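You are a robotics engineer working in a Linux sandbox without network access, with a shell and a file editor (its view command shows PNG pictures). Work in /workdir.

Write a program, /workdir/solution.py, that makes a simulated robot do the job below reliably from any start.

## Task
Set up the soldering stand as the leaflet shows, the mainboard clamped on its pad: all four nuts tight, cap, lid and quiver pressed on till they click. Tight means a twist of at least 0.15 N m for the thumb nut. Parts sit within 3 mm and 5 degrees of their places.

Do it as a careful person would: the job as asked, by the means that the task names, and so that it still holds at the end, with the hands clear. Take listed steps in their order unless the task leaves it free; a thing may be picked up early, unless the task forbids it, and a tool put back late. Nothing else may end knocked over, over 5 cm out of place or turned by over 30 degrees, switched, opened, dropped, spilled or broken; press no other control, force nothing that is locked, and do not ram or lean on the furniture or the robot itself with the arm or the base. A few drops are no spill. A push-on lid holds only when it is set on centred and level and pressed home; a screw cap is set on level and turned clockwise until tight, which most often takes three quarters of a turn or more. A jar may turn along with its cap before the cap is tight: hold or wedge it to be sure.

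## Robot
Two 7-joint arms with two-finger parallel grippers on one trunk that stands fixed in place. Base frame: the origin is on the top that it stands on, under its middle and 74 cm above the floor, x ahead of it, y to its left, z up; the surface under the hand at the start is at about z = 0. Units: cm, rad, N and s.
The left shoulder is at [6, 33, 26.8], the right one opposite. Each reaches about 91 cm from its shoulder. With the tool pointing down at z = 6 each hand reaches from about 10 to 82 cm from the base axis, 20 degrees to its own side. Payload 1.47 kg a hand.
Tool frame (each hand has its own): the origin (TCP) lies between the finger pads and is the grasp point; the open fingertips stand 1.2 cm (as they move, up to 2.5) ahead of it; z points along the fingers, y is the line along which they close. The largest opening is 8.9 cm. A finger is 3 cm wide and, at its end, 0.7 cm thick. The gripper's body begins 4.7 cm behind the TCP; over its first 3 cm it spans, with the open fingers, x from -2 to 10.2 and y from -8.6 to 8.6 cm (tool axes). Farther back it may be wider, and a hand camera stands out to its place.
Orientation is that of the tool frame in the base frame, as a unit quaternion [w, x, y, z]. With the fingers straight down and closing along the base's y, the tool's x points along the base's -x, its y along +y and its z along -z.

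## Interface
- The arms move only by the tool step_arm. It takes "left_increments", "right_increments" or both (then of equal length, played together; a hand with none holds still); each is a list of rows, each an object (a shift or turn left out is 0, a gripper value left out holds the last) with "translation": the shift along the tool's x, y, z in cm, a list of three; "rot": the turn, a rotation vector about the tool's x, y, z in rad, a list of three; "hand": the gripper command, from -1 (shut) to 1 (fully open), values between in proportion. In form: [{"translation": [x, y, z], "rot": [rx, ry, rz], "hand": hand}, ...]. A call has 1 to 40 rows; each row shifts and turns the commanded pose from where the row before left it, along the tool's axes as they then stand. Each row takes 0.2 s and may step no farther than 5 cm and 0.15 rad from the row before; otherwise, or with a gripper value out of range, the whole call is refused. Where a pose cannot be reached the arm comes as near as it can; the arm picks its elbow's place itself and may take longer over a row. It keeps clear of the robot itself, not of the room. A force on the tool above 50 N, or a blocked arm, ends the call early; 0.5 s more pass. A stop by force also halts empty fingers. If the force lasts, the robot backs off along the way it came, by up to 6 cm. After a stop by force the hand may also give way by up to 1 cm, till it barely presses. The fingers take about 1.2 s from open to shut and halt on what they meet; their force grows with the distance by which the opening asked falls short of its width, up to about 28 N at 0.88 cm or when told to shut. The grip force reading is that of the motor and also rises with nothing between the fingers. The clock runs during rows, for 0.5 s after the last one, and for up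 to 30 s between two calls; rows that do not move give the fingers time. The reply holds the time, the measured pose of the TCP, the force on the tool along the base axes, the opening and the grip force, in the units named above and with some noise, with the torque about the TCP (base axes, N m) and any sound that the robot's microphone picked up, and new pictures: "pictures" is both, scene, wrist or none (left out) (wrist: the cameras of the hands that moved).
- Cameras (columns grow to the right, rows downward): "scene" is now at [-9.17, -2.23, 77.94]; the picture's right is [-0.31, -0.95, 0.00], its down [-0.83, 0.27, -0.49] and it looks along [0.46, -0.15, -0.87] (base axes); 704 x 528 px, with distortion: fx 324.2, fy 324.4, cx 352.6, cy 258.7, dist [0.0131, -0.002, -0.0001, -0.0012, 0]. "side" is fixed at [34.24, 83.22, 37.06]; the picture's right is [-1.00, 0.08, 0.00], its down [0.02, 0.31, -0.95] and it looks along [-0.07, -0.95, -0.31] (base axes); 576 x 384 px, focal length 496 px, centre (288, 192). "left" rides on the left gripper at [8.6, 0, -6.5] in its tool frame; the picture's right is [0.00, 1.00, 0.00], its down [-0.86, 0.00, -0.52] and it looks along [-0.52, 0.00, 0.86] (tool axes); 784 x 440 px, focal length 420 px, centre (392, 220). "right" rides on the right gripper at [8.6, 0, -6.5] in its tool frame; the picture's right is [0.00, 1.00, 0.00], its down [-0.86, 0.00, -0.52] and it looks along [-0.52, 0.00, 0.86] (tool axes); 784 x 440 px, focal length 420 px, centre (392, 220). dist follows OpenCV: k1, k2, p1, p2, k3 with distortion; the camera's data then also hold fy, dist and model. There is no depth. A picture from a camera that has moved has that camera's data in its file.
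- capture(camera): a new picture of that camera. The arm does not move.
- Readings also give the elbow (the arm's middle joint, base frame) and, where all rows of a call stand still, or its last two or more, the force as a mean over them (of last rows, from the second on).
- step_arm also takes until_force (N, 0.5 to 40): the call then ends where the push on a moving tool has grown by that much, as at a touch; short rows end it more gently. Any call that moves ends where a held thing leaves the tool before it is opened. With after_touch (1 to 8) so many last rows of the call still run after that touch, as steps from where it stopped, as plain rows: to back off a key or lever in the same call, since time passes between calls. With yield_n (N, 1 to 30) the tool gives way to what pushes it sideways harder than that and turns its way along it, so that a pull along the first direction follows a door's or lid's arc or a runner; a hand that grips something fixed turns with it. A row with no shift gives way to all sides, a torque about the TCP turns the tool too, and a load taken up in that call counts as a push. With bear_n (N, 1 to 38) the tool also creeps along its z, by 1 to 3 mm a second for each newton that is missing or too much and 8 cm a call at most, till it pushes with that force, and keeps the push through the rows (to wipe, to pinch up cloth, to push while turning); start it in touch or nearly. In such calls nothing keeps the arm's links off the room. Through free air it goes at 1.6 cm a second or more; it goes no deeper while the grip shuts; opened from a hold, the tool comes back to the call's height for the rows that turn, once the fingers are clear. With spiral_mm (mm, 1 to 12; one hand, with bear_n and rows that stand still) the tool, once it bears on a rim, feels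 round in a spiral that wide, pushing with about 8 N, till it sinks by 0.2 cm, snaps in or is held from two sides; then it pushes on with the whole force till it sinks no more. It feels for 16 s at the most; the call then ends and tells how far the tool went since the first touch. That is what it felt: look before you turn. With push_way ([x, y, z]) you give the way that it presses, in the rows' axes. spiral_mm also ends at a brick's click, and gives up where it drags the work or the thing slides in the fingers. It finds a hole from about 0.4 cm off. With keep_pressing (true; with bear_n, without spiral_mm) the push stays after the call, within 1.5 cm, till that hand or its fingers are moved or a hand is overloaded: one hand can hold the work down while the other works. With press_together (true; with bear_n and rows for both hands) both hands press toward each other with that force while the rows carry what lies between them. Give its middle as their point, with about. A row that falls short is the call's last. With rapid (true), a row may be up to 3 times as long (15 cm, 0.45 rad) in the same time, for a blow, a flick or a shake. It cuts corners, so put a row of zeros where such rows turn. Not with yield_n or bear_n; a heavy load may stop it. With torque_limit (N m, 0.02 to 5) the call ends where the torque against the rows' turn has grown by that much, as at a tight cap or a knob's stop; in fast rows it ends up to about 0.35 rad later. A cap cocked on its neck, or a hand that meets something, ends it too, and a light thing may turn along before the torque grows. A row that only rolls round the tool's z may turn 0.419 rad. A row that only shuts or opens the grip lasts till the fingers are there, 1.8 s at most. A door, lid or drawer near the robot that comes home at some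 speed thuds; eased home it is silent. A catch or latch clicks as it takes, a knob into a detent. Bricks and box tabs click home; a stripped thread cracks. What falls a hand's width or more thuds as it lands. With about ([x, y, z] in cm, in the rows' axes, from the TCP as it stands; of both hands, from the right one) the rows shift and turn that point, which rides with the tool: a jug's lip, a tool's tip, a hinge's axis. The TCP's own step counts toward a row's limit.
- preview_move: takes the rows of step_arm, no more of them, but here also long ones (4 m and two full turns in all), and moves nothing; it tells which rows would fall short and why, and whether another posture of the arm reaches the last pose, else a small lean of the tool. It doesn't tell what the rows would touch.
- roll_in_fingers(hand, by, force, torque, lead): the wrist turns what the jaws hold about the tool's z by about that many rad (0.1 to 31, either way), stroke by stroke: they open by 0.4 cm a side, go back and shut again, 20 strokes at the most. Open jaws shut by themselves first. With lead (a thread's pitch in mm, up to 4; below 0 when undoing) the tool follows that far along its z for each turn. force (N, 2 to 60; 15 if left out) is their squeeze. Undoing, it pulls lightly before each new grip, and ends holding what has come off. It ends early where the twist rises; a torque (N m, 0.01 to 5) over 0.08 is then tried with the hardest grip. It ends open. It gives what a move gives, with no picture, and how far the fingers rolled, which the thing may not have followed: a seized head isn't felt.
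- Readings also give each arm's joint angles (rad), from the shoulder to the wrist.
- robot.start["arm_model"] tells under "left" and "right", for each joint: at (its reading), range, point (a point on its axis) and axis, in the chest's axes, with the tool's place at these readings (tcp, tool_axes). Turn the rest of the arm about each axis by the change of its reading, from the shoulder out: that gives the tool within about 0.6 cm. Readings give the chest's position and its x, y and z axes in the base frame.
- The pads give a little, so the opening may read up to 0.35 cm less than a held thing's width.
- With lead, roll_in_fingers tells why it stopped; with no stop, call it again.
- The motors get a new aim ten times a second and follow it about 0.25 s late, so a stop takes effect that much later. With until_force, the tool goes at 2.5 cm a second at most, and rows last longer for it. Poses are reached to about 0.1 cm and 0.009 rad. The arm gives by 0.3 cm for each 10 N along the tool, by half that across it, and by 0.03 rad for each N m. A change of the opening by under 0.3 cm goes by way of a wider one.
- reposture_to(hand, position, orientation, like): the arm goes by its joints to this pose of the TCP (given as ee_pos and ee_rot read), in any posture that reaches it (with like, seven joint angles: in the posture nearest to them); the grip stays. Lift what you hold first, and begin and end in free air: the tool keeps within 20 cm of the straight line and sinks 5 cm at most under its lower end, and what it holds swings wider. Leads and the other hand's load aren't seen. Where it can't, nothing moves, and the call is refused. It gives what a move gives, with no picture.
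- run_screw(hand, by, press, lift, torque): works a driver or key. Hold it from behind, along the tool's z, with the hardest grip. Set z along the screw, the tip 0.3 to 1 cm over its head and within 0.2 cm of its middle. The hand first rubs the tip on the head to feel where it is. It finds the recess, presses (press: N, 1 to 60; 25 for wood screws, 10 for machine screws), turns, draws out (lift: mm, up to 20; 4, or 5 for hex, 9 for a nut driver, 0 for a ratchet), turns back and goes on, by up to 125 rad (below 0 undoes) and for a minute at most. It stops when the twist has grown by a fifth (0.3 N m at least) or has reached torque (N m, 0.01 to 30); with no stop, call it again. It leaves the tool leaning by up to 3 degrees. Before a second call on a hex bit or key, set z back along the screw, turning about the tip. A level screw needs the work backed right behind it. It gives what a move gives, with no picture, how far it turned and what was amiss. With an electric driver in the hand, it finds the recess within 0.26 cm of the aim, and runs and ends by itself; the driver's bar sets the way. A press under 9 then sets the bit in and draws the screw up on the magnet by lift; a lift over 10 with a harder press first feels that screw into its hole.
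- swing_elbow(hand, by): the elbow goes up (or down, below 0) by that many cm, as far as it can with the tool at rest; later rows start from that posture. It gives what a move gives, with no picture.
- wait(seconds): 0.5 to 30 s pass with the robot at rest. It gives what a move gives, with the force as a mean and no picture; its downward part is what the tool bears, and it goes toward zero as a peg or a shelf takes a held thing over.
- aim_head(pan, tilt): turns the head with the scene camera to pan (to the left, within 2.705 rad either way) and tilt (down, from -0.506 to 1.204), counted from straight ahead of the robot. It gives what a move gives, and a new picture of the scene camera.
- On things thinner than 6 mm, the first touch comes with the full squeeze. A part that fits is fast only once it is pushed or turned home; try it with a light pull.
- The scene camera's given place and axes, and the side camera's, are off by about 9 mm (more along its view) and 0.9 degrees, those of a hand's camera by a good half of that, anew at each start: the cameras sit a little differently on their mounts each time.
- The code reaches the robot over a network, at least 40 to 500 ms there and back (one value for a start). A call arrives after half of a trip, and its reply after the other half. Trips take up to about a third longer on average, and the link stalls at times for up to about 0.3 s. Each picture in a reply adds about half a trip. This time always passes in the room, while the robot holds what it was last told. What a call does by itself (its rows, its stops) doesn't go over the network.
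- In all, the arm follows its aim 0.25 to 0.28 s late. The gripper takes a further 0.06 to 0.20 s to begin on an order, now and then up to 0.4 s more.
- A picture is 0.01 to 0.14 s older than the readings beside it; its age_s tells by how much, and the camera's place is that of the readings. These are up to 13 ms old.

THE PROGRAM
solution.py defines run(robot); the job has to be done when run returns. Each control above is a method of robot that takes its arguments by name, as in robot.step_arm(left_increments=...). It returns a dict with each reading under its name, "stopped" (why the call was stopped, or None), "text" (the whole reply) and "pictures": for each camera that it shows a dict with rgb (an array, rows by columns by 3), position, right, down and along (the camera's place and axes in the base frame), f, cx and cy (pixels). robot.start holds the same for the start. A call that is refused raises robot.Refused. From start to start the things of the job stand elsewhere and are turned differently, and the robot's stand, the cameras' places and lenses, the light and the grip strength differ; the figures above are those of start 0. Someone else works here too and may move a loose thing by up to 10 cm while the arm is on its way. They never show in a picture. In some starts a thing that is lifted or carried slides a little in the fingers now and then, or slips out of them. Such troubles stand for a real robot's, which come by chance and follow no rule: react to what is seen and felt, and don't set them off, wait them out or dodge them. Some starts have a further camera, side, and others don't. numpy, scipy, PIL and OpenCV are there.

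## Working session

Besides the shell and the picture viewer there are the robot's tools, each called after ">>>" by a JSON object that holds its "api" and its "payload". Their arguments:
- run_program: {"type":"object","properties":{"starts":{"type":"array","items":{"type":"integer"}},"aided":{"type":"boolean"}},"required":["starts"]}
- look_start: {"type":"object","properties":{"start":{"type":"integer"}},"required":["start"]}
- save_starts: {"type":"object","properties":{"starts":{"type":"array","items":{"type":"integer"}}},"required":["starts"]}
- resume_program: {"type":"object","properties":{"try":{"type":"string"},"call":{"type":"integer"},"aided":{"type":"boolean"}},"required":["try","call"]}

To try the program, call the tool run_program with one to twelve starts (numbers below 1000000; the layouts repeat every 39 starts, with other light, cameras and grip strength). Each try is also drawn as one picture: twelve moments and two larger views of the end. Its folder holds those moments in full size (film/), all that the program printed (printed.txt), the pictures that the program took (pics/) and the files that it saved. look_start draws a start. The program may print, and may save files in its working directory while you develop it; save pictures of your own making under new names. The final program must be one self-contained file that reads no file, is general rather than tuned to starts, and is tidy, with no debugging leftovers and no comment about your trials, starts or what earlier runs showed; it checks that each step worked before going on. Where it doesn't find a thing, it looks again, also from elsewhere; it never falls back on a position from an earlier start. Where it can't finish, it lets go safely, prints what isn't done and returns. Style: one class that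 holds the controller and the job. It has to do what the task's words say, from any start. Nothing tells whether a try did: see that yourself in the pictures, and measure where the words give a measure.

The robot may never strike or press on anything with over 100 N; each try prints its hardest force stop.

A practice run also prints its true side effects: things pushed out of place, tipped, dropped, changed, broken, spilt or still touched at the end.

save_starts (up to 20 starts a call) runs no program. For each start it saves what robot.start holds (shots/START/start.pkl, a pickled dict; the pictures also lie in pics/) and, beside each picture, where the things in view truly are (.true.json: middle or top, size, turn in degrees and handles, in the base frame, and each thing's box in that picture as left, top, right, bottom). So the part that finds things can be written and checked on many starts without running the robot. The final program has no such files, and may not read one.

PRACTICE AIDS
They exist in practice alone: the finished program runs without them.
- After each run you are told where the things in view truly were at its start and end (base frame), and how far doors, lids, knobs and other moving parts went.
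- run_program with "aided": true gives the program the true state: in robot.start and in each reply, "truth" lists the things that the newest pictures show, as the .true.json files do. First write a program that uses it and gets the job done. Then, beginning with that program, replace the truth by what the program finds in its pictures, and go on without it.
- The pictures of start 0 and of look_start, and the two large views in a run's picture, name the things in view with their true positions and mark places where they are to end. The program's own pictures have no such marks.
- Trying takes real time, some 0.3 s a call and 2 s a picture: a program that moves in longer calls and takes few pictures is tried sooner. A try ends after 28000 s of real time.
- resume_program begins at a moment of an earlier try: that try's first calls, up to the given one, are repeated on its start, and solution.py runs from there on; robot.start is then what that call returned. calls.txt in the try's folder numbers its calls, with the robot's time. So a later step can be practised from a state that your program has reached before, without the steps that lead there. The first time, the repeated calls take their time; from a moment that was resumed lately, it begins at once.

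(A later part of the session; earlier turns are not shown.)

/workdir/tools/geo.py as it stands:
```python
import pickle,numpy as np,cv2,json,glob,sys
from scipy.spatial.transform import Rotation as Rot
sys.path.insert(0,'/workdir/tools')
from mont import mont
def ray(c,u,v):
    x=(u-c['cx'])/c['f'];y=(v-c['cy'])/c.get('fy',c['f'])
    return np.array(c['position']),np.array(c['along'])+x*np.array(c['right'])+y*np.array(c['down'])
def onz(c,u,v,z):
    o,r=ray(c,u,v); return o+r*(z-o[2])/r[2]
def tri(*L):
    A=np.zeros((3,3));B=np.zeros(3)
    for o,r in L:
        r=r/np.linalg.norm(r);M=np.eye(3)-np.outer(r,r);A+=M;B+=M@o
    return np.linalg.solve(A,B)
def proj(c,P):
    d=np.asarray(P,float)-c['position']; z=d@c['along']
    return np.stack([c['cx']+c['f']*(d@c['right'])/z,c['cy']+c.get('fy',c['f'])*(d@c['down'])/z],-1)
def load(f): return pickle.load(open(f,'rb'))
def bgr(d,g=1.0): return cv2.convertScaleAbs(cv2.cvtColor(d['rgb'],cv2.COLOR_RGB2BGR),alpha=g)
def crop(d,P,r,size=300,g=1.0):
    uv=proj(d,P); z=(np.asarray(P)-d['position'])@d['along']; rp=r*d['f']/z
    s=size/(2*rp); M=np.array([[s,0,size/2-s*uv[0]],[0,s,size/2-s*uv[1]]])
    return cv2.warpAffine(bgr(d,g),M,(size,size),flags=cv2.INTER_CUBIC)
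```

```bash
cd /workdir; cat src/60_handle.py src/90_dev.py ex4.py mk.sh build.sh
```

```text
    # ------------------------------------------------------- taking and putting

    def follow(self, thing, view):
        """Refit a resting thing's place and turn on one picture; tells whether it shows there."""
        kind = thing.kind
        weights = np.array([0, 0, 1e3 if kind is BASE else 1e5, 1e7, 1e7, 0])
        nudges = [(0.3 * x, 0.3 * y, 0, 0) for x, y in ((1, 0), (-1, 0), (0, 1), (0, -1))]
        pose, met = self.refit(kind, view, self.others(thing), (thing.pose, np.eye(4), weights), nudges)
        self.note("follow", kind.name, (pose - thing.pose)[:3, 3].round(2), round(yaw_of(pose @ inverse(thing.pose)), 3), round(met, 2))
        if met < (0.5 if kind is BASE else 0.42):
            return False
        self.relocate(thing, pose)
        return True

    def follow_hold(self, thing, plan, view, fresh=False):
        """Refit how a part sits between the fingers: freshly gripped it is still at the height where it lay."""
        kind, expected = thing.kind, view.tool @ inverse(plan.hold)
        if fresh:
            weights = np.array([1e2, 2e3, 1e5, 1e5, 2e4, 1e3])
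            nudges = [(0, y, 0, turn) for y in (0, 0.2, -0.2) for turn in (0, 0.06, -0.06) if kind.fold]
            nudges += [(0.3, 0, 0, 0), (-0.3, 0, 0, 0)]
        else:
            weights = np.array([3e3, 2e3, 3e3, 1e5, 2e4, 1e3])
            nudges = [(0, 0, 0.35, 0), (0.35, 0, 0, 0), (-0.35, 0, 0, 0), (0, 0, 0.7, 0)]
        pose, met = self.refit(kind, view, NOTHING, (expected, view.tool, weights), nudges)
        self.note("hold", kind.name, carry(inverse(view.tool) @ pose, kind.middle).round(2), 'change', (carry(inverse(view.tool) @ pose, kind.middle) - carry(inverse(plan.hold), kind.middle)).round(2), turn_of(inverse(view.tool) @ pose @ inverse(expected) @ view.tool).round(3), round(met, 2))
        if met > 0.35:
            plan.hold = inverse(pose) @ view.tool
        return met > 0.35

    def holding(self, plan):
        return plan.width - 0.6 < self.width(plan.arm) < plan.width + 0.35

    def lower(self, arm, pose, force=3.0, stride=0.12):
        """Go gently to a pose, or till something is touched; gives what is left of the way."""
        self.move(arm, pose, stride, until_force=force)
        return pose[:3, 3] - self.pose(arm)[:3, 3]

    def push(self, arm, shift, force, stride=0.12):
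        """Go gently by a shift from where the tool is, or till the hand meets a force."""
        self.aim = {}
        self.lower(arm, shifted(self.pose(arm), shift), force, stride)

    def unload(self, arm):
        self.load[arm], self.held = np.zeros((0, 3)), None

    def let_go(self, arm, width, way=UP):
        self.grip(arm, width)
        self.unload(arm)
        self.move(arm, shifted(self.pose(arm), way * HOVER), 1.0, pictures="wrist")

    def seize(self, thing, plan):
        """Grip a part as planned; tells whether it is between the fingers."""
        arm, thing.pose = plan.arm, plan.start
        pick = thing.pose @ plan.hold
        plan.way = unit(UP - pick[:3, 1] * pick[2, 1])
        if not self.travel(arm, shifted(pick, plan.way * HOVER), pick):
            return False
        self.grip(arm, plan.opening, pictures="wrist")
        if not self.follow(thing, self.look(arm)):
            return False
        if not self.close_on(thing, plan):
            self.shunned.append((arm, pick))
            self.let_go(arm, plan.opening, plan.way)
            return False
        view = self.look(arm)
        hand = inverse(view.tool) @ thing.pose
        gripped = UP * carry(plan.hold, UP * fingertip(plan.width))[2]
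        plan.hold = inverse(shifted(hand, (0, -carry(hand, gripped)[1], 0)))
        self.follow_hold(thing, plan, view, fresh=True)
        thing.pose, plan.pick = view.tool @ inverse(plan.hold), self.pose(arm)
        self.load[arm], self.held = carry(inverse(plan.hold), thing.kind.hull[::7]), thing
        return True

    def lift(self, plan):
        """Lift a gripped part, or let it be if it resists; tells whether it came."""
        arm = plan.arm
        self.lower(arm, shifted(plan.pick, plan.way * HOVER), 9.0, 0.45)
        if self.now["stopped"] and self.holding(plan) and (self.pose(arm) - plan.pick)[2, 3] < HOVER - 1:
            self.lower(arm, plan.pick)
            self.let_go(arm, plan.opening, plan.way)
            return False
        return self.holding(plan)

    def close_on(self, thing, plan):
        """Lower the open fingers round a part and shut them; tells whether it is between them."""
        arm, way, pick = plan.arm, plan.way, thing.pose @ plan.hold
        self.lower(arm, shifted(pick, way * 1.4), 4.0, 0.5)
        if self.now["stopped"]:
            return False
        short = -self.lower(arm, pick) @ way
        if short > 0.12 and not self.now["stopped"]:
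            self.push(arm, -way * short, 3.0)
        if (self.pose(arm) - pick)[:3, 3] @ way > 0.35:
            return False
        self.grip(arm, 0.0, pictures="wrist")
        return self.holding(plan)

    def set_down(self, thing, plan, put):
        """Carry a held part to a pose of the tool at which it stands on the bench, and leave it there."""
        arm = plan.arm
        if self.travel(arm, shifted(put, UP * 1.5), put) and self.holding(plan):
            self.lower(arm, shifted(put, UP * -0.4), 2.0)
            thing.pose = self.pose(arm) @ inverse(plan.hold)
            self.let_go(arm, plan.width + 0.8)

    def free_hand(self, thing, plan):
        """Put down a part that is still held, where it came from or on the bare mat; or note where it fell."""
        arm, lowest = plan.arm, carry(plan.pick @ inverse(plan.hold), thing.kind.hull)[:, 2].min()
        lowered = shifted(plan.pick, -np.r_[plan.pick[:2, 3], lowest])
        for put in [plan.pick] + [shifted(turn @ lowered, spot) for spot in self.free_spots(thing, [arm]) for turn in spins(4)]:
            if self.held and self.holding(plan):
                self.set_down(thing, plan, put)
        if self.held and self.holding(plan):
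            self.push(arm, -UP * self.pose(arm)[2, 3], 3.0, 0.4)
            self.let_go(arm, plan.width + 0.8)
        elif not self.held:
            return
        self.unload(arm)
        below = self.pose(arm) @ inverse(plan.hold)
        thing.pose = shifted(below, UP * (self.level - carry(below, thing.kind.hull)[:, 2].min()))

    # ------------------------------------------------------ seating and fastening

    def line_up(self, thing, plan):
        """Bring a held part over its seat and sight both; tells whether it is ready to go in."""
        arm, seat = plan.arm, plan.seat
        base_fresh = False
        for _ in range(4):
            put = plan.end @ plan.hold
            there = self.travel(arm, shifted(put, self.lead_in(seat)), put, pictures="wrist")
            if not self.holding(plan):
                return False
            if there:
                view, end = self.look(arm), inverse(self.base.pose) @ plan.end
                if not self.follow_hold(thing, plan, view):
                    return False
                if self.follow(self.base, view) or base_fresh:
                    plan.end = self.base.pose @ end
                    return True
                base_fresh = self.find_base()
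            plan.end = self.best_end(thing, seat, arm, plan.width, plan.hold, -0.15)[1]
            if plan.end is None or not self.holding(plan):
                return False
        return False

    def insert(self, plan):
        """Feel a part that is lined up into its seat, as far as it goes freely; tells whether it went in."""
        arm, seat, put, way = plan.arm, plan.seat, plan.end @ plan.hold, plan.end[:3, 2]
        slack = seat.drop + {None: 0.13, "click": 0.35, "screw": seat.entry + 0.2}[seat.fix]

        def short():
            self.note("   short", (self.pose(arm) - put)[:3, 3].round(2), self.now[arm + "_wrist_force"], str(self.now["stopped"])[26:70], self.now.get("heard") or "")
            return (self.pose(arm) - put)[:3, 3] @ way

        self.lower(arm, shifted(put, way * (seat.entry + 0.5)), 4.0, 0.3)
        if not self.now["stopped"]:
            self.lower(arm, shifted(put, way * -0.3), stride=0.12 if seat.entry < 3 else 0.2)
        left = short()
        for feel in (False, True, False):
            if not self.holding(plan) or left > seat.entry + 0.4:
                return False
            if feel and (left > slack or seat.fix == "screw"):
                self.play(arm, [{}] * 3, bear_n=8.0, spiral_mm=3.5, push_way=(-way @ self.pose(arm)[:3, :3]).tolist())
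                left = short()
            elif left > slack:
                self.push(arm, -way * (left + 0.5), 7.0)
                left = short()
        return self.holding(plan) and (seat.entry - 0.45 if seat.fix == "screw" else -0.6) < left <= slack

    def clicked(self):
        return bool(self.sounds) and any(word in self.sounds[-1] for word in ("snap", "click"))

    def press_home(self, plan):
        """Press a held part that is in its seat till it clicks."""
        for force in (12.0, 17.0, 22.0):
            if not self.clicked():
                self.push(plan.arm, -plan.end[:3, 2] * (0.5 + force / 25), force, 0.08)
                self.note("   pressed", force, (self.pose(plan.arm) - plan.end @ plan.hold)[:3, 3].round(2), self.now[plan.arm + "_wrist_force"], str(self.now["stopped"])[26:70], self.sounds)
        return self.clicked()

    def screw_down(self, thing, plan):
        """Run a held nut down its stud and tighten it; one that jams early is run off again."""
        arm, rolled, stops = plan.arm, 0.0, 0
        while stops < 2 and rolled < 2 * NUT_RUN:
            self.order("roll_in_fingers", hand=arm, by=31.0, force=15.0, torque=NUT_TORQUE, lead=NUT_PITCH)
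            stroke = abs(self.now.get("fingers rolled", 0.0))
            tight = "twist" in (self.now["stopped"] or "")
            self.note("   rolled", stroke, (self.pose(arm) - plan.end @ plan.hold)[:3, 3].round(2), self.now["stopped"], self.now.get("heard") or "")
            if not tight and (self.now["stopped"] or stroke < 1.0):
                return False
            rolled, thing.rolled = rolled + stroke, thing.rolled + stroke
            stops = stops + 1 if tight and (stops == 0 or stroke < 1.5) else int(tight)
        if stops and thing.rolled < 0.6 * NUT_RUN:
            for _ in range(int(thing.rolled / 12) + 1):
                self.order("roll_in_fingers", hand=arm, by=-12.0, force=25.0, lead=-NUT_PITCH)
            thing.rolled = 0.0
            return False
        return stops > 0

    def sits(self, thing, seat, view):
        """Whether a part shows at its seat: in one picture or, failing that, in two more."""
        expected = thing.pose
        for _ in range(2):
            off = inverse(expected) @ thing.pose if self.follow(thing, view) else None
            if off is not None and np.linalg.norm(off[:3, 3]) < 0.2 and np.linalg.norm(turn_of(off)) < 0.06:
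                return True
            thing.pose = expected
            end = inverse(self.base.pose) @ expected
            if not self.follow(self.base, view):
                break
            thing.pose = expected = self.base.pose @ end
        return self.examine(thing, self.views_on(self.middle(thing), thing))

    def examine(self, thing, views):
        """Whether some views show a part within the job's tolerance of where it is believed to be."""
        kind, end = thing.kind, inverse(self.base.pose) @ thing.pose
        level = self.base.pose, np.eye(4), np.array([0, 0, 0, 1e6, 1e6, 0])
        pose, met = self.fit(BASE, self.base.pose, views, self.others(self.base), (0.5, 0.3, 0.15, 0.1), level)
        if met > 0.5:
            self.relocate(self.base, pose)
        expected = self.base.pose @ end
        loose = expected, np.eye(4), np.array([10, 10, 10, 2e3, 2e3, 10])
        thing.pose, met = self.fit(kind, expected, views, self.others(thing), (0.4, 0.25, 0.15, 0.1, 0.07), loose)
        off = np.linalg.norm(carry(thing.pose, kind.middle) - carry(expected, kind.middle))
        turned = np.linalg.norm(turn_of(inverse(expected) @ thing.pose))
        self.note("examine", kind.name, (carry(thing.pose, kind.middle) - carry(expected, kind.middle)).round(2), round(np.degrees(turned), 1), round(met, 2))
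        return met > 0.42 and off < (0.6 if kind is IRON else 0.3) and turned < np.radians(6)

    def bring_in(self, thing, plan):
        """Carry a held part to its seat and put it in; tells whether it went in."""
        for _ in range(3):
            if not self.line_up(thing, plan):
                return False
            if self.insert(plan):
                return True
            if not self.holding(plan):
                return False
            self.lower(plan.arm, shifted(plan.end @ plan.hold, self.lead_in(plan.seat)), 9.0, 0.4)
        return False

    def finish(self, thing, plan):
        """Fasten a held part that is in its seat, and let go; tells whether it sits."""
        arm, seat = plan.arm, plan.seat
        thing.fast = self.press_home(plan) if seat.fix == "click" else self.screw_down(thing, plan) if seat.fix else False
        if thing.kind is IRON:
            self.skyline = 19.5
        self.let_go(arm, plan.width + 0.8, -self.pose(arm)[:3, 2] if thing.kind is IRON else UP)
        thing.pose = plan.end
        return self.sits(thing, seat, self.look(arm)) and (thing.fast or not seat.fix)

    def off_seat(self, thing, seat):
        """How far a part's middle is beside and above its seat, and by what angle it is turned from it."""
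        offs = inverse(self.seat_pose(seat)) @ thing.pose @ thing.kind.same
        turns = [np.linalg.norm(turn_of(off)) if thing.kind.fold else tilt_of(off) for off in offs]
        shift = carry(offs[np.argmin(turns)], thing.kind.middle) - thing.kind.middle
        return np.linalg.norm(shift[:2]), shift[2], min(turns)

    # ------------------------------------------------------------------ the job

    def prepare(self):
        """Get to know the room, the cameras and where everything lies; tells whether the base was found."""
        for arm in ARMS:
            self.park(arm)
        self.measure_room()
        for aside in SWEEPS:
            views = self.sweep(aside)
            self.map_mat(views)
            self.things = self.find(BASE, views, NOTHING, 1)
            if self.things:
                self.base = self.things[0]
                self.base.seen = True
                for arm in ARMS:
                    if arm not in self.calibrated:
                        self.calibrate(arm)
            if len(self.calibrated) == 2 or (self.things and self.calibrated and aside == SWEEPS[-1]):
                self.take_stock(views)
                return True
        return False

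    def fill(self, seat):
        """Bring a part into a seat, by way of the bare mat if it lies awkwardly; tells whether that worked."""
        for _ in range(8):
            thing = self.seek(seat)
            if thing is None:
                return False
            if self.attempt(thing, seat):
                turn = yaw_of(inverse(self.seat_pose(seat)) @ thing.pose)
                thing.pose, thing.seat = self.seat_pose(seat) @ frame(turn=UP * turn), seat
                return True
        return False

    def attempt(self, thing, seat):
        """Take the next step with a part that has just been found; tells whether it now sits in its seat."""
        beside, above, turned = self.off_seat(thing, seat)
        if np.hypot(beside, above) < 0.27 and turned < 0.08 and (thing.fast or not seat.fix):
            return True
        entered = seat.fix and beside < 0.3 and above < seat.entry + 0.1 and turned < 0.12
        thing.misses += 1
        plan = self.plan_direct(thing, seat) or (None if entered else self.plan_detour(thing, seat))
        self.note("plan", seat.kind.name, *(() if plan is None else (plan.arm, 'direct' if plan.seat else 'detour', round(plan.cost, 2), inverse(plan.hold)[:3, 3].round(2), 'lean', round(np.degrees(np.pi - tilt_of(plan.hold))), 'slants', [round(np.degrees(np.pi - tilt_of(p @ plan.hold))) for p in (plan.start, plan.end)], 'to', plan.end[:3, 3].round(1), round(np.degrees(tilt_of(plan.end))), 'entered' * bool(entered))))
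        if plan is None:
            self.check_neighbours(thing)
        if plan is None or not self.seize(thing, plan):
            return False
        self.sounds = []
        if entered:
            plan.end = self.seat_pose(seat) @ frame(turn=UP * yaw_of(inverse(self.seat_pose(seat)) @ thing.pose))
            return self.finish(thing, plan)
        if self.lift(plan):
            if plan.seat is None:
                thing.misses -= 1
                self.set_down(thing, plan, plan.end @ plan.hold)
            elif self.bring_in(thing, plan):
                return self.finish(thing, plan)
        self.free_hand(thing, plan)
        return False

    def inspect(self):
        """Look over the stand; a part that does not show in its seat counts as loose again."""
        views = self.views_on(self.middle(self.base), self.base, 27.0)
        for thing in [thing for thing in self.things if thing.seat and thing.kind not in (PAD, SPACER)]:
            pose = inverse(self.base.pose) @ thing.pose
            if not self.examine(thing, views):
                thing.pose = self.base.pose @ pose
                if not self.examine(thing, self.views_on(self.middle(thing), thing)):
                    thing.seat = None

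    def empty_seats(self):
        return [seat for seat in SEATS if not any(thing.seat is seat for thing in self.things)]

    def work(self):
        """Do the whole job, in the leaflet's order, and tell what is left undone."""
        if self.prepare() and all(self.fill(seat) for seat in SEATS):
            self.inspect()
            all(self.fill(seat) for seat in self.empty_seats())
        for arm in ARMS:
            self.park(arm)
        undone = [seat.kind.name for seat in self.empty_seats()]
        print("Not done: " + ", ".join(undone) if undone else "The stand is set up.")

    def note(self, *a):
        print(round(self.now['t'], 1), f'#{_N[0]}', *a, flush=True)


import json as _json, sys as _sys, pickle as _pickle, base64 as _b64, zlib as _zlib
_LOG = []
_N = [0]
_TEXTS = []
_look = SolderingStand.look
def _dev_look(self, arm):
    view = _look(self, arm)
    _LOG.append(dict(arm=arm, width=self.width(arm), position=list(map(float, self.now['pictures'][arm]['position'])), t=self.now['t'], call=_N[0],
                     tag=getattr(self, 'tag', ''), caller=_sys._getframe(1).f_code.co_name))
    _json.dump(_LOG, open('looks.json', 'w'))
    return view
SolderingStand.look = _dev_look
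_order = SolderingStand.order
def _stack():
    import traceback
    return [f.name for f in traceback.extract_stack()][::-1]
def _dev_order(self, control, **k):
    r = _order(self, control, **k)
    refused = str(r['stopped']).startswith('refused')
    _N[0] += not refused
    arm = k.get('hand') or ('left' if 'left_increments' in k else 'right')
    rows = k.get(arm + '_increments', [])
    who = '<'.join(n for n in _stack() if n not in ('play', 'move', '_dev_order', '_stack', '<genexpr>', '<listcomp>', '_dev_look'))[:28]
    opts = {a: b for a, b in k.items() if a not in ('left_increments', 'right_increments', 'position', 'orientation', 'like', 'hand', 'push_way', 'pictures')}
    extra = [l for l in r['text'].split('\n') if not l.startswith(('t:', 'left_', 'right_', 'chest', 'head pan', 'stopped in', 'left joints', 'right joints'))]
    if refused: extra = []
    if control == 'reposture_to':
        q = self.joints(arm)
        extra.append(f"q{q.round(2).tolist()}")
        if refused or np.abs(q - k['like']).max() > .1:
            extra.append(f"LIKE{np.round(k['like'], 2).tolist()} pos{np.round(k['position'], 1).tolist()} other{self.joints(self.other(arm)).round(2).tolist()}")
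            self.note('POSTURE', r['stopped'], *extra)
    elif r['stopped'] and 'as much as was asked' not in r['stopped'] and 'sank' not in r['stopped'] and 'twist' not in r['stopped'] or 'reach' in r['text'] or r.get('heard') not in (None, 'snap'):
        self.note('ODD', control, who, r['stopped'], *extra)
    with open('log.txt', 'a') as f:
        f.write(f"#{_N[0]} t{r['t']:.1f} {control} {arm[0]} n{len(rows)} {who} {opts} -> {np.round(self.pose(arm)[:3, 3], 2).tolist()} F{r[arm + '_wrist_force']} w{r[arm + '_width']} g{r[arm + '_gripper_force']} | {str(r['stopped']).split('; the commanded')[0].replace('stopped in ', '').replace('the force on the tool changed by as much as was asked', 'TOUCH')} | {' / '.join(extra)[:600]}\n")
    return r
SolderingStand.order = _dev_order
_KEEP = ('mat', 'mount', 'tint', 'trays', 'racks', 'offset', 'calibrated', 'skyline', 'shunned', 'level')
def _dump(s, name):
    _pickle.dump(dict({k: getattr(s, k) for k in _KEEP}, room=s.room.__dict__, call=_N[0],
                      things=[dict(t.__dict__, kind=t.kind.name, seat=None if t.seat is None else [x is t.seat for x in SEATS].index(True)) for t in s.things]), open(name, 'wb'))
def _restore(s, st):
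    for k in _KEEP: setattr(s, k, st.get(k, 0.07))
    s.room = SimpleNamespace(**st['room']); _N[0] = st['call']
    s.things = [SimpleNamespace(**dict({'misses': 0, 'seen': t['seat'] is not None or t['kind'] == 'base', 'fast': False, 'rolled': 0.}, **t) | dict(kind={k.name: k for k in KINDS}[t['kind']], seat=None if t['seat'] is None else SEATS[t['seat']])) for t in st['things']]
    s.base = s.things[0]
np.set_printoptions(suppress=True, linewidth=200)
def _which(robot, starts):
    return min(starts, key=lambda n: np.abs(np.subtract(starts[n], robot.start['left_ee_pos'] + robot.start['right_ee_pos'])).sum())
def run(robot):
    s=SolderingStand(robot);k=0
    try:
        if 'STATE' in globals(): _restore(s,_pickle.loads(_zlib.decompress(_b64.b64decode(STATE))))
        elif not s.prepare(): s.note('NO BASE');return
        failed=[]
        for k,seat in enumerate(SEATS):
            if any(t.seat is seat for t in s.things) or k<globals().get('FIRST',0): continue
            if k>globals().get('LAST',99): break
            if 8<=k<12 and any(2<=j<8 for j in failed): continue
            _dump(s,f'state{k}.pkl'); s.tag=f'{k} {seat.kind.name}'; s.note('=====',s.tag)
            if not s.fill(seat): s.note('FAILED',s.tag); failed.append(k)
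            if len(failed)>2: break
        _dump(s,f'state{k+1}.pkl')
        s.tag='inspect';s.note('===== inspect');s.inspect()
        for a in ARMS: s.park(a)
        s.note('RESULT undone',[x.kind.name for x in s.empty_seats()],'failed',failed)
    finally: print(' '*3000)
#!/bin/bash
# mk.sh tail [state.pkl] [python line] : dev build, maybe with an embedded state
cd /workdir; cat src/90_dev.py $1 > /tmp/tail.py
if [ -n "$2" ]; then python3 -c "
import sys,zlib,base64,pickle
b=open('$2','rb').read();print('STATE=',base64.b64encode(zlib.compress(b)),file=open('/tmp/tail.py','a'));print('resume at call',pickle.loads(b)['call'])"; fi
echo "$3" >> /tmp/tail.py; ./build.sh /tmp/tail.py; python3 -c "import solution"
#!/bin/bash
# build.sh [tail file] : solution.py from src/
cd /workdir; cat src/[0-8]*.py ${1:-src/90_dev.py} > solution.py
```

```bash
cd /workdir; cat src/10_parts.py
```

```text
# ------------------------------------------------------------- solid models

SOLID = np.dtype([("pose", float, (4, 4)), ("height", float), ("round", bool), ("half", float, 2),
                  ("hole", float, 2), ("paint", "U6"), ("skip", "U5"), ("shade", float, 2)])
NOTHING = np.zeros(0, SOLID)


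def solid(x, y, bottom, top, half, hole=0.0, paint="", skip="", shade=0, pose=np.eye(4)):
    """An upright tube (half is a radius) or box (half is a pair), maybe with a hole through it.

    skip names the edges that do not show: T, B and S for top, bottom and sides,
    t and b for those of the hole.  shade is 1 where the solid is lighter than what
    is around it and -1 where it is darker; a second figure tells the same of its hole.
    """
    return np.array([(pose @ frame((x, y, bottom)), top - bottom, np.ndim(half) == 0,
                      half, hole, paint, skip, shade)], SOLID)


def placed(solids, pose):
    out = solids.copy()
    out["pose"] = pose @ solids["pose"]
    return out


def joined(groups):
    return np.concatenate([NOTHING, *groups])


def ray_hits(solids, eye, rays, shrink=0.0):
    """How far along each ray each solid is met (solids by rays); inf for a miss."""
    turns = solids["pose"][:, :3, :3]
    start = (eye - solids["pose"][:, None, :3, 3]) @ turns
    (x, y, z), (u, v, w) = np.moveaxis(start, -1, 0), np.moveaxis(rays @ turns + 1e-9, -1, 0)
    flat = u * u + v * v
    nearest = -(x * u + y * v) / flat

    def span(half):
        a, b = half[:, :1], half[:, 1:]
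        square = nearest ** 2 - (x * x + y * y - a * a) / flat
        chord = np.sign(square) * np.sqrt(np.abs(square))
        across, along = np.abs(a / u), np.abs(b / v)
        return (np.where(solids["round"][:, None], nearest - chord, np.maximum(-x / u - across, -y / v - along)),
                np.where(solids["round"][:, None], nearest + chord, np.minimum(across - x / u, along - y / v)))

    low, high = (shrink - z) / w, (solids["height"][:, None] - shrink - z) / w
    enter, leave = span(solids["half"] - shrink)
    enter, leave = np.maximum(enter, np.minimum(low, high)), np.minimum(leave, np.maximum(low, high))
    opens, closes = span(solids["hole"] + shrink)
    enter = np.where((solids["hole"][:, :1] > 0) & (opens <= enter) & (enter < closes), closes, enter)
    return np.where((enter < leave) & (leave > 0), enter, np.inf)


def distance_to(solids, points):
    """Signed distance of each point from the nearest of the solids."""
    local = (points.reshape(-1, 3) - solids["pose"][:, None, :3, 3]) @ solids["pose"][:, :3, :3]
    x, y, z = np.abs(np.moveaxis(local, -1, 0) - np.outer(UP, solids["height"] / 2)[..., None])

    def corner(a, b):
        return np.hypot(np.maximum(a, 0), np.maximum(b, 0)) + np.minimum(np.maximum(a, b), 0)

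    side = np.where(solids["round"][:, None], np.hypot(x, y) - solids["half"][:, :1],
                    corner(x - solids["half"][:, :1], y - solids["half"][:, 1:]))
    return corner(side, z - solids["height"][:, None] / 2).min(0, initial=99.0).reshape(points.shape[:-1])


def rims(solids, spacing, every=False):
    """Points on the edges of solids, each with its edge's way and its way to the darker side."""
    found = [np.zeros((0, 3, 3))]
    for one in solids:
        for half, names, darker in zip((one["half"], one["hole"]), ("TB", "tb"), one["shade"] * [1, -1]):
            if half[0] == 0:
                continue
            if one["round"]:
                count = int(np.clip(2 * np.pi * half[0] / spacing, 12, 48))
                angles = 2 * np.pi * np.arange(count) / count
                out = np.c_[np.cos(angles), np.sin(angles), 0 * angles]
                ring = out * half[0]
            else:
                reach = 1.0 if every else 0.85
                sides = [(way, share) for way in ((1, 0), (0, 1), (-1, 0), (0, -1)) for share in
                         np.linspace(-reach, reach, int(np.clip(2 * half[abs(way[0])] / spacing, 4, 30)))]
                out = np.array([(a, b, 0) for (a, b), _ in sides], float)
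                ring = np.array([(a - b * s, b + a * s, 0) for (a, b), s in sides]) * [*half, 0]
            for name, level in zip(names, (one["height"], 0)):
                if every or name not in one["skip"]:
                    rows = np.stack([ring + level * UP, np.cross(UP, out), out * darker], 1)
                    found.append(carry_edges(one["pose"], rows))
    return np.concatenate(found)


def flanks(solids, eye, spacing):
    """As rims, for the upright edges and the outlines of tubes as seen from the eye."""
    found = [np.zeros((0, 3, 3))]
    for one in solids:
        if "S" in one["skip"] or one["height"] < 0.8:
            continue
        x, y, _ = carry(inverse(one["pose"]), eye)
        if one["round"]:
            angles = np.arctan2(y, x) + np.arccos(min(1.0, one["half"][0] / np.hypot(x, y))) * np.array([-1, 1])
            feet = np.c_[np.cos(angles), np.sin(angles), 0 * angles] * one["half"][0]
        else:
            feet = np.array([(1, 1, 0), (-1, 1, 0), (-1, -1, 0), (1, -1, 0)]) * [*one["half"], 0]
        levels = one["height"] * np.linspace(0.12, 0.88, int(np.clip(one["height"] / spacing, 3, 30)))
        rows = np.zeros((len(levels), len(feet), 3, 3))
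        rows[:, :, 0] = feet + levels[:, None, None] * UP
        rows[:, :, 1], rows[:, :, 2] = UP, unit(feet) * one["shade"][0] * one["round"]
        found.append(carry_edges(one["pose"], rows.reshape(-1, 3, 3)))
    return np.concatenate(found)


def outline_of(corners, level, spacing):
    """As rims, for a dark flat shape whose corners are given clockwise."""
    corners = np.c_[corners, np.full(len(corners), level)]
    found = []
    for start, end in zip(corners, np.roll(corners, -1, axis=0)):
        count, way = int(np.linalg.norm(end - start) / spacing) + 1, unit(end - start)
        found += [(start + (k + 0.5) / count * (end - start), way, np.cross(way, UP)) for k in range(count)]
    return np.array(found)


def carry_edges(pose, edges):
    out = edges @ pose[:3, :3].T
    out[:, 0] += pose[:3, 3]
    return out


def fingers(width, margin=0.0):
    """The fingers at an opening, in tool axes."""
    tip = fingertip(width)
    return joined(solid(0, side * (width + thick) / 2, -5.0, end + margin, (1.5 + margin, thick / 2 + margin))
                  for side in (-1, 1) for thick, end in ((0.7, tip), (1.3, tip - 2.2)))


def hand_points(width):
    """Points on the fingers' ends and on the underside of the gripper's body, in tool axes."""
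    tip = fingertip(width)
    ends = [(x, side * (width / 2 + out), tip - back) for x in np.linspace(-1.5, 1.5, 7) for side in (-1, 1)
            for back, thick in ((0, 0.7), (1.1, 0.7), (2.2, 1.25), (4.0, 1.4)) for out in (0, thick)]
    body = [(x, y, -4.7) for x in (-2, 0, 2) for y in np.linspace(-1, 1, 9) * (4.5 + width / 2.2)]
    body += [(x, y, -4.7) for x in (4, 6, 8, 10.2) for y in (-2.5, 0, 2.5)]
    body += [(x, y, z) for x in (-4.3, 4.3) for y in (-2, 0, 2) for z in (-11, -14)]
    return np.array(ends + body, float)


# ---------------------------------------------------------------- the things

# A colour is told by its logarithms, counted from the mat's: red and blue against
# green, cool (blue against red), light, and glint (light against its surroundings).
SOFTNESS = dict(red=0.06, blue=0.06, cool=0.04, light=0.2, glint=0.2)
PAINTS = {
    "mat": [dict(red=(-0.1, 0.09), blue=(-0.12, 0.1), light=(-0.8, 0.5))],
    "white": [dict(red=(0.11, 0.36), blue=(-0.05, 0.24), light=(0.25, 9))],
    "slate": [dict(red=(0.07, 0.3), blue=(0.08, 0.35), cool=(-0.05, 0.2), light=(-0.8, 0.5))],
    "grey": [dict(red=(0.09, 0.26), cool=(-0.1, 0.1), light=(-0.25, 0.5))],
    "black": [dict(red=(-0.1, 0.45), blue=(-0.22, 0.3), light=(-9, -0.7)),
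              dict(red=(0.1, 0.3), blue=(0.06, 0.25), light=(-9, -0.25))],
    "board": [dict(red=(-2, 0.6), blue=(0.08, 2), cool=(-0.09, 2), light=(-9, 0.4)), dict(light=(-9, -0.4))],
    "red": [dict(red=(0.7, 9), blue=(-0.5, 0.3))],
    "orange": [dict(red=(0.38, 9), blue=(-9, -0.08))],
    "gold": [dict(red=(0.25, 0.7), blue=(-9, -0.22)), dict(red=(0.11, 0.4), blue=(-9, 0.16), light=(0.45, 9), glint=(0.55, 9))],
    "yellow": [dict(red=(0.12, 0.43), blue=(-9, -0.55), light=(-0.4, 9))],
    "blue": [dict(red=(-9, 0.12), blue=(0.35, 9))],
    "green": [dict(red=(-9, -0.22), blue=(-9, -0.1))],
}
BASE_TOP, TRAY_TOP = 1.0, 0.5
STUDS = [(-1.5 + x, y) for x in (-2.8, 2.8) for y in (-4.0, 4.0)]
STUD_TOP = 3.25
SPINDLE, TIN_WELL, POT_WELL = (-11.035, 3.248), (-11.0, -3.8), (6.8, 3.4)
WIPER_WELL, QUIVER_WELL = (7.0, -4.0), (12.2, 3.0)
QUIVER_TUBE = frame((0, 0.59, 1.65), (np.radians(25), 0, 0))


Grip = namedtuple("Grip", "width height reaches spin leans offsets",
                  defaults=(0.0, (0, 10, -10, 20, -20, 30), (0.0, 0.7, -0.7)))
Grip.__doc__ = """How a part is held: across a width, at a height on its axis, the fingertips reaching so far
past that point; the fingers' turn about the axis, leans (degrees) and sideways offsets to choose from."""


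def kind(name, solids, area, fold=0, count=1, tips=(0,), lies=0.25, grips=(), reversible=False, rack=(), drawn=()):
    """A kind of thing, made of solids in its own frame; the first bears the paint it is found by.

    area is that of this paint from above, fold how often the thing looks the same in a
    turn about its z (0 if round), tips are the ways it may have tipped over (degrees
    about x, or about x and y), and lies is the height of the tray or rack it lies on.
    """
    solids = joined(solids)
    hull = rims(solids, 0.4, every=True)[:, 0]
    middle = carry(solids["pose"][0], UP * solids["height"][0] / 2)
    size = np.linalg.norm(hull - middle, axis=1).max()
    spacing = np.clip(size / 12, 0.12, 0.55)
    rests = []
    for tip in tips:
        tipped = frame(turn=np.radians(np.r_[tip, 0, 0][:3]))
        step = 10 if fold or size > 5 else 360 if abs(tipped[2, 2]) > 0.99 else 24
        for yaw in np.radians(np.arange(0, 360 / max(fold, 1), step)):
            rest = frame(turn=yaw * UP) @ tipped
            rests.append(shifted(rest, -UP * carry(rest, hull)[:, 2].min()))
    bulky = [one for k, one in enumerate(solids) if k == 0 or (one["height"] > 0.3 and one["half"].min() > 0.5)]
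    cores = np.array([carry(one["pose"], spins(8)[:, :3, 0] * [*np.maximum(0.6 * one["half"], (one["half"] + one["hole"]) / 2), 0]
                            + UP * one["height"] / 2) for one in bulky])
    same = spins(fold or 24)
    if reversible:
        same = np.concatenate([same, same @ frame(UP * hull[:, 2].max(), (np.pi, 0, 0))])
    return SimpleNamespace(name=name, solids=solids, area=area, fold=fold, count=count, lies=lies, grips=grips,
                           reversible=reversible, rack=joined(rack), hull=hull, cores=cores, middle=middle, size=size,
                           spacing=spacing, rests=rests, same=same, rims=np.concatenate([rims(solids, spacing), *drawn]),
                           paints=[paint for paint in dict.fromkeys(solids["paint"]) if paint])


def wall(place, height, half, thick):
    return solid(*place, BASE_TOP, BASE_TOP + height, half, np.subtract(half, thick), "slate", "BbS", 1)


BASE = kind("base", [
    solid(0, 0, 0, BASE_TOP, (14.5, 7), paint="slate", skip="S"),
    wall((-1.5, 0), 0.25, (4.45, 3.15), 0.15), wall(TIN_WELL, 0.5, 2.3, 0.23), wall(POT_WELL, 0.5, 2.8, 0.345),
    wall(WIPER_WELL, 0.48, (2.46, 1.865), 0.165), wall(QUIVER_WELL, 0.57, (1.7, 1.7), 0.235),
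    solid(*SPINDLE, BASE_TOP, 4.0, 0.83, skip="B", shade=1), solid(*SPINDLE, 4.0, 4.7, 0.43, skip="B", shade=1),
    *[solid(*stud, BASE_TOP, STUD_TOP, 0.3, skip="BT", shade=1) for stud in STUDS]], area=410, fold=1, lies=0.0)
TRAYS = [kind("tray", [solid(0, 0, 0, TRAY_TOP, (14, half), paint="white", skip="BS", shade=1)],
              area=500, fold=2, count=2, lies=0.0) for half in (9.5, 10.0)]
PAD = kind("pad", [
    solid(0, 0, 0, 0.73, (4.19, 2.9), paint="red", skip="S"),
    *[solid(x, 0, 0.73, 0.98, (0.255, 1.96), paint="red", skip="TBS") for x in (-3.52, 3.52)],
    *[solid(x, y, 0.73, 0.98, (0.85, 0.19), paint="red", skip="TBS") for x in (-2.31, 2.31) for y in (-2.6, 2.6)]],
    area=50, fold=2, grips=[Grip(5.8, 0.6, (0.3, 0.15))])
BOARD_EDGE = [(-3.06, 2.07), (2.8, 1.97), (2.79, 2.23), (3.14, 2.23), (2.89, -1.64), (2.46, -1.8), (2.4, -2.13),
              (-1.0, -2.09), (-1.11, -1.37), (-1.68, -1.37), (-1.72, -1.85), (-2.64, -1.83), (-2.72, -1.42),
              (-3.12, -1.37), (-3.1, -0.92), (-2.96, -0.85)]
BOARD = kind("mainboard", [
    solid(0, 0, -0.22, -0.12, (2.95, 2.0), paint="board", skip="TBS"),
    solid(-0.136, -0.66, -0.12, -0.118, (0.376, 0.376), skip="BS", shade=1),
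    solid(-0.6, 0.71, -0.12, 0.03, (0.556, 0.565), skip="BS"), solid(-1.92, 0.58, -0.12, 0.035, (0.655, 0.765), skip="BS"),
    solid(1.1, -1.74, -0.12, 0.21, (0.35, 0.575), skip="BS"), solid(0.79, 1.73, -0.12, 0.175, (0.6, 0.235), skip="BS")],
    area=24, fold=1, lies=1.3, grips=[Grip(4.3, -0.15, (0.5, 0.35, -0.02), spin, (0, 10, -10, 20, -20, 30, -30, 40), (0.0, 0.7, -0.7, 1.2, -1.2))
                                     for spin in (0, np.pi)],
    rack=[solid(0, 0, -1.0, -0.22, (2.0, 1.2))], drawn=[outline_of(BOARD_EDGE, -0.12, 0.25)])
BAR = kind("bar", [
    solid(0, 0, 0, 0.5, (0.68, 5.0), paint="grey", skip="S"),
    *[solid(0, y, 0.48, 0.5, 0.38, skip="BS", shade=-1) for y in (-4, 4)]],
    area=14, fold=2, count=2, lies=1.3, reversible=True, grips=[Grip(1.36, 0.25, (0.45, 0.15), np.pi / 2)],
    rack=[solid(0, y, -0.8, 0, (3.5, 0.4)) for y in (-2.1, 2.1)])
SPACER = kind("spacer", [solid(0, 0, 0, 1.045, 0.695, 0.355, "black", "b", (0, 1))],
              area=1.8, count=4, tips=(0, 90), reversible=True, grips=[Grip(1.4, 0.6, (0.35, 0.15), offsets=(0.0, 0.9, -0.9))])
NUT = kind("nut", [
    solid(0, 0, 0.4, 1.3, 1.08, 0.31, "gold", "b", (0, 1)), solid(0, 0, 0, 0.4, 0.65, 0.31, "gold", "Tt")],
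    area=3.8, count=4, tips=(0, 40, 90, 180), grips=[Grip(2.16, 0.85, (0.55, 0.25), 0.0, (0,), (0.0,))])
TIN = kind("tin", [
    solid(0, 0, 1.0, 1.69, 1.87, paint="orange"), solid(0, 0, 0, 1.0, 1.81, paint="orange", skip="T"),
    solid(0, 0, 1.68, 1.692, 1.61, 0, "white", "BS", 1)], area=12, tips=(0, 90), grips=[Grip(3.74, 1.3, (0.6, 0.4))])
REEL = kind("reel", [
    solid(0, 0, 2.53, 2.68, 2.62, 0.96, "blue", "bB"), solid(0, 0, 0, 0.15, 2.62, 0.96, "blue", "tbT"),
    solid(0, 0, 0.15, 2.53, 2.27, 0.96, skip="TBtb")],
    area=22, tips=(0, 90), reversible=True, grips=[Grip(5.24, 1.6, (1.2, 0.7, 0.2))])
CAP = kind("cap", [solid(0, 0, 0, 1.19, 1.28, paint="black")],
           area=5.8, tips=(0, 90), grips=[Grip(2.56, 0.7, (0.45, 0.2))])
WIPER = kind("wiper", [solid(0, 0, 0, 1.3, (2.18, 1.585), paint="yellow")], area=15.5, fold=2,
             grips=[Grip(3.2, 1.0, (0.35, 0.25)), Grip(4.4, 1.0, (0.35, 0.25), np.pi / 2)])
POT = kind("pot", [
    solid(0, 0, 1.9, 2.2, 1.9, paint="gold", skip="TBS"), solid(0, 0, 0, 2.1, 2.39, 1.93, skip="tb"),
    solid(0, 0, 2.1, 2.8, 2.16, 1.93, skip="Bb")], area=10, grips=[Grip(4.8, 1.5, (0.7, 0.4))])
LID = kind("lid", [
    solid(0, 0, 0, 1.0, 2.495, 2.2, "black", "tb"), solid(0, 0, 0.7, 0.75, 2.3, 1.3, "black", "TBSb"),
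    solid(0, 0, 0.75, 1.0, 2.3, 1.53, "black", "TBSb")], area=19, tips=(0, 180), grips=[Grip(4.99, 0.6, (0.4, 0.2))])
QUIVER = kind("quiver", [
    solid(0, 0, 0, 1.74, (1.375, 1.375), paint="black"), solid(0, 0, -0.4, 5.6, 0.95, 0.57, skip="Bb", pose=QUIVER_TUBE)],
    area=4, fold=1, tips=(0, 79, -90, (0, 90), (0, -90)),
    grips=[Grip(1.9, 3.3, (1.1, 0.6), spin) for spin in (-np.pi / 2, np.pi / 2)]
    + [Grip(2.75, 1.3, (0.5, 0.3), spin) for spin in (0, np.pi)])
IRON = kind("iron", [
    solid(0, 0, 5.2, 16.6, 0.755, paint="green", skip="T"), solid(0, 0, 16.6, 17.2, 0.6, paint="green", skip="BS"),
    solid(0, 0, 0.9, 5.2, 0.19, skip="TB"), solid(0, 0, 0, 0.9, 0.08, skip="TBS")], area=18, tips=(90,), lies=1.35,
    grips=[Grip(1.5, 11.4, (0.6, 0.3, 0.1), 0.0, (-35, -42, -50, -60, -75, -90, 60, 75), (0.0,))],
    rack=[solid(0, 0, z - 0.5, z + 0.5, 1.4) for z in (8.05, 14.8)])
# The order in which they are looked for: what is found hides its own pixels from the later ones.
KINDS = [BASE, TRAYS[0], PAD, REEL, WIPER, IRON, TIN, POT, BOARD, BAR, LID, CAP, NUT, SPACER, QUIVER]

Seat = namedtuple("Seat", "kind pose entry drop fix", defaults=(0.0, None))
Seat.__doc__ = """A part's place on the base: how far above it the part begins to go in, from how far
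above it may be let go, and what fastens it."""
# A nut runs down its stud by so many rad, at this pitch (mm), and is tightened to this torque (N m).
NUT_RUN, NUT_PITCH, NUT_TORQUE = 38.0, 1.0, 0.25
QUIVER_SEAT = frame((*QUIVER_WELL, BASE_TOP))
SEATS = [
    Seat(PAD, frame((-1.5, 0, BASE_TOP)), 0.25, 0.05),
    Seat(BOARD, frame((-1.5, 0, 1.97)), 0.75, 0.75),
    *[Seat(SPACER, frame((*stud, BASE_TOP)), STUD_TOP - BASE_TOP, 0.9) for stud in STUDS],
    *[Seat(BAR, frame((x, 0, 2.05)), STUD_TOP - 2.05, 0.5) for x, _ in STUDS[::2]],
    *[Seat(NUT, frame((*stud, 2.55)), STUD_TOP - 2.55, fix="screw") for stud in STUDS],
    Seat(TIN, frame((*TIN_WELL, BASE_TOP)), 0.48),
    Seat(REEL, frame((*SPINDLE, BASE_TOP)), 3.7),
    Seat(CAP, frame((*SPINDLE, 4.06)), 0.65, fix="click"),
    Seat(WIPER, frame((*WIPER_WELL, BASE_TOP)), 0.46),
    Seat(POT, frame((*POT_WELL, BASE_TOP)), 0.5),
    Seat(LID, frame((*POT_WELL, 3.21)), 0.6, fix="click"),
    Seat(QUIVER, QUIVER_SEAT, 0.6, fix="click"),
    Seat(IRON, QUIVER_SEAT @ QUIVER_TUBE @ frame((0, 0, 0.25)), 5.35, 0.3),
]
```

```bash
cd /workdir; cp -r src /tmp/src_ctx7; cat tools/vis.py; cat tools/t_plan.py; cat tools/ed.py; ls tools/
```

```text
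import sys,time; sys.path.insert(0,'/workdir/tools'); sys.path.insert(0,'/workdir')
from geo import load,mont,glob,json
from solution import *
np.set_printoptions(suppress=True,linewidth=160,precision=2)
def stand(n):
    return SolderingStand(SimpleNamespace(start=load(f'/workdir/shots/{n%39}/start.pkl')))
def draw(s,view,kind,pose,size=220,r=None,g=1.3,txt='',hidden=NOTHING):
    c=carry(pose,kind.middle);eye=s.camera(view)[:3,3];u=s.pixels(view,c);r=r or kind.size*1.15+.6
    k=size/(2*r*420/np.linalg.norm(c-eye));A=np.array([[k,0,size/2-k*u[0]],[0,k,size/2-k*u[1]]])
    im=cv2.warpAffine(cv2.convertScaleAbs(view.image[...,::-1],alpha=g),A,(size,size),flags=cv2.INTER_CUBIC)
    m=s.match(kind,pose,view,hidden,0.)
    if m:
        for p in s.pixels(view,carry(pose,m.points))@A[:,:2].T+A[:,2]: cv2.circle(im,(int(p[0]*8),int(p[1]*8)),7,(255,0,255),-1,cv2.LINE_AA,3)
    cv2.putText(im,txt,(2,12),0,.4,(0,255,255),1)
    return im
def classmap(s,view):
    cols=dict(mat=(60,90,60),white=(230,230,230),grey=(255,200,120),slate=(120,120,120),black=(200,0,200),red=(0,0,255),orange=(0,120,255),gold=(0,180,220),yellow=(0,255,255),blue=(255,80,0),green=(0,255,0))
    out=np.zeros(view.image.shape,np.uint8)
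    for p,c in cols.items(): out[s.likeness(view.colours,p)>.5]=c
    return out
def survey(n):
    s=stand(n);sv=load(sorted(glob.glob(f'/workdir/runs/*_start{n}/survey.pkl'))[-1]);s.room=SimpleNamespace(**sv['room'])
    return s,[s.view_of(w['arm'],w['pic'],8.88) for w in sv['views']]
import os
KIND={k.name:k for k in KINDS}
import solution
def looks(s,d):
    L=json.load(open(d+'/looks.json'));P=[f for f in sorted(glob.glob(d+'/pics/*.json')) if 'scene' not in f and 'side' not in f and 'true' not in f];C=[json.load(open(f)) for f in P]
    def view(i):
        l=L[i];k=min(range(len(P)),key=lambda k:np.abs(np.subtract(C[k]['position'],l['position'])).sum()+1e-4*abs(k-i));c=dict(C[k]);c['rgb']=cv2.imread(P[k][:-5]+'.png')[...,::-1].copy()
        v=s.view_of(l['arm'],c,l['width']);v.log=l;v.file=P[k][:-5]+'.png';return v
    return L,view
def replay(run,state='state0.pkl'):
    d=glob.glob(f'/workdir/runs/{run}*')[0];s=stand(int(d.split('start')[-1]));solution._restore(s,load(state if '/' in state else f'{d}/{state}'))
    return s,*looks(s,d)
def plane(s,v,pose,hx,hy,z,k=20,g=1.3):
    X,Y=np.meshgrid(np.arange(-hx,hx,1/k),np.arange(hy,-hy,-1/k));P=carry(pose,np.stack([X,Y,X*0+z],-1))
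    return cv2.convertScaleAbs(cv2.remap(v.image[...,::-1].copy(),*np.float32(np.moveaxis(s.pixels(v,P),-1,0)),cv2.INTER_CUBIC),alpha=g)
def overlay(s,v,items,g=1.5):
    im=cv2.convertScaleAbs(v.image[...,::-1],alpha=g)
    for kind,pose,hidden in items:
        m=s.match(kind,pose,v,hidden,0.)
        if m:
            for p,q in zip(s.pixels(v,carry(pose,m.points)),m.weight**.5/(1+(m.miss/1.2)**4)): cv2.circle(im,(int(p[0]*8),int(p[1]*8)),9,(0,255,0) if q>.5 else (0,0,255),-1,cv2.LINE_AA,3)
    return im
from vis import *
import pickle
def stock(n):
    s,V=survey(n);s.note=lambda *a:None;s.level=0.
    f=f'/workdir/tools/stock_{n}.pkl'
    if not os.path.exists(f):
        s.mat=np.zeros(FLOOR.shape[:2],bool);room=s.room;s.map_mat(V);s.things=s.find(BASE,V,NOTHING,1);s.base=s.things[0];s.base.pose=laid_flat(s.base.pose,0);s.take_stock(V)
        solution._dump(s,f)
    solution._restore(s,load(f));s.calibrated=set(ARMS)
    for t in s.things[1:]:
        lo=carry(t.pose,t.kind.hull)[:,2].min();lev=t.kind.lies if len(t.kind.rack) else s.level_under(s.middle(t))
        if tilt_of(t.pose)<.2 or t.kind.reversible and tilt_of(t.pose)>2.9: t.pose=laid_flat(t.pose,lev-t.kind.hull[:,2].min())
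        else: t.pose=s.settled(t.kind,shifted(t.pose,UP*(lev-lo)))
    return s
def show(p):
    return 'NONE' if p is None else f"{p.arm[0]} c{p.cost:.1f} sl{[round(np.degrees(np.pi-tilt_of(q@p.hold))) for q in (p.start,p.end)]}"+('' if p.seat else f" DETOUR off{inverse(p.hold)[:3,3].round(1)} to{p.end[:2,3].round()} tilt{np.degrees(tilt_of(p.end)):.0f}")
if __name__=='__main__':
  for n in map(int,sys.argv[1:]):
    s=stock(n);out=[];T=time.time()
    for seat in SEATS:
        c=[t for t in s.things if t.kind is seat.kind and t.seat is None]
        if not c: out.append(f'{seat.kind.name}: MISSING');continue
        t=max(c,key=lambda t:t.score)
        for _ in range(3):
            t0=time.time();p=s.plan_direct(t,seat) or s.plan_detour(t,seat);dt=time.time()-t0
            if p is None or not p.seat or p.cost>1.5 or dt>5: out.append(f"{seat.kind.name}@{s.middle(t)[:2].round()} t{np.degrees(tilt_of(t.pose)):.0f} {show(p)} {dt:.0f}s")
            if p is None or p.seat: break
            t.pose=laid_flat(p.end,0) if tilt_of(p.end)<1 else p.end
        t.pose,t.seat=(p.end if p else s.seat_pose(seat)),seat
    print(n,s.base.pose[:2,3].round(),round(np.degrees(yaw_of(s.base.pose))),f'{time.time()-T:.0f}s','\n   '+'\n   '.join(out),flush=True)
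def sub(f,a,b):
    f='/workdir/src/'+f
    t=open(f).read();assert t.count(a)==1,(f,a,t.count(a));open(f,'w').write(t.replace(a,b))
def between(f,a,b,new):
    f='/workdir/src/'+f
    t=open(f).read();assert t.count(a)==1,(f,a,t.count(a));i=t.index(a);j=t.index(b,i+len(a)) if b else len(t);open(f,'w').write(t[:i]+new+t[j:])
bundle.py
chk.py
cl.sh
col.py
col2.py
drops.py
ed.py
f.sh
fit0.py
geo.py
lg.py
lst.py
lst2.py
m2.py
m3.py
m4.py
m5.py
m_base.py
m_base2.py
m_parts.py
m_parts_lib.py
mont.py
ortho.py
qbase.pkl
qbase2.pkl
room0.py
slides.py
starts.py
stock_20.pkl
stock_28.pkl
stock_30.pkl
stock_32.pkl
t_a.py
t_b.py
t_bases.py
t_ik.py
t_ik2.py
t_plan.py
t_prev.py
t_q.py
t_ref.py
t_surv.py
vis.py
z1.py
```

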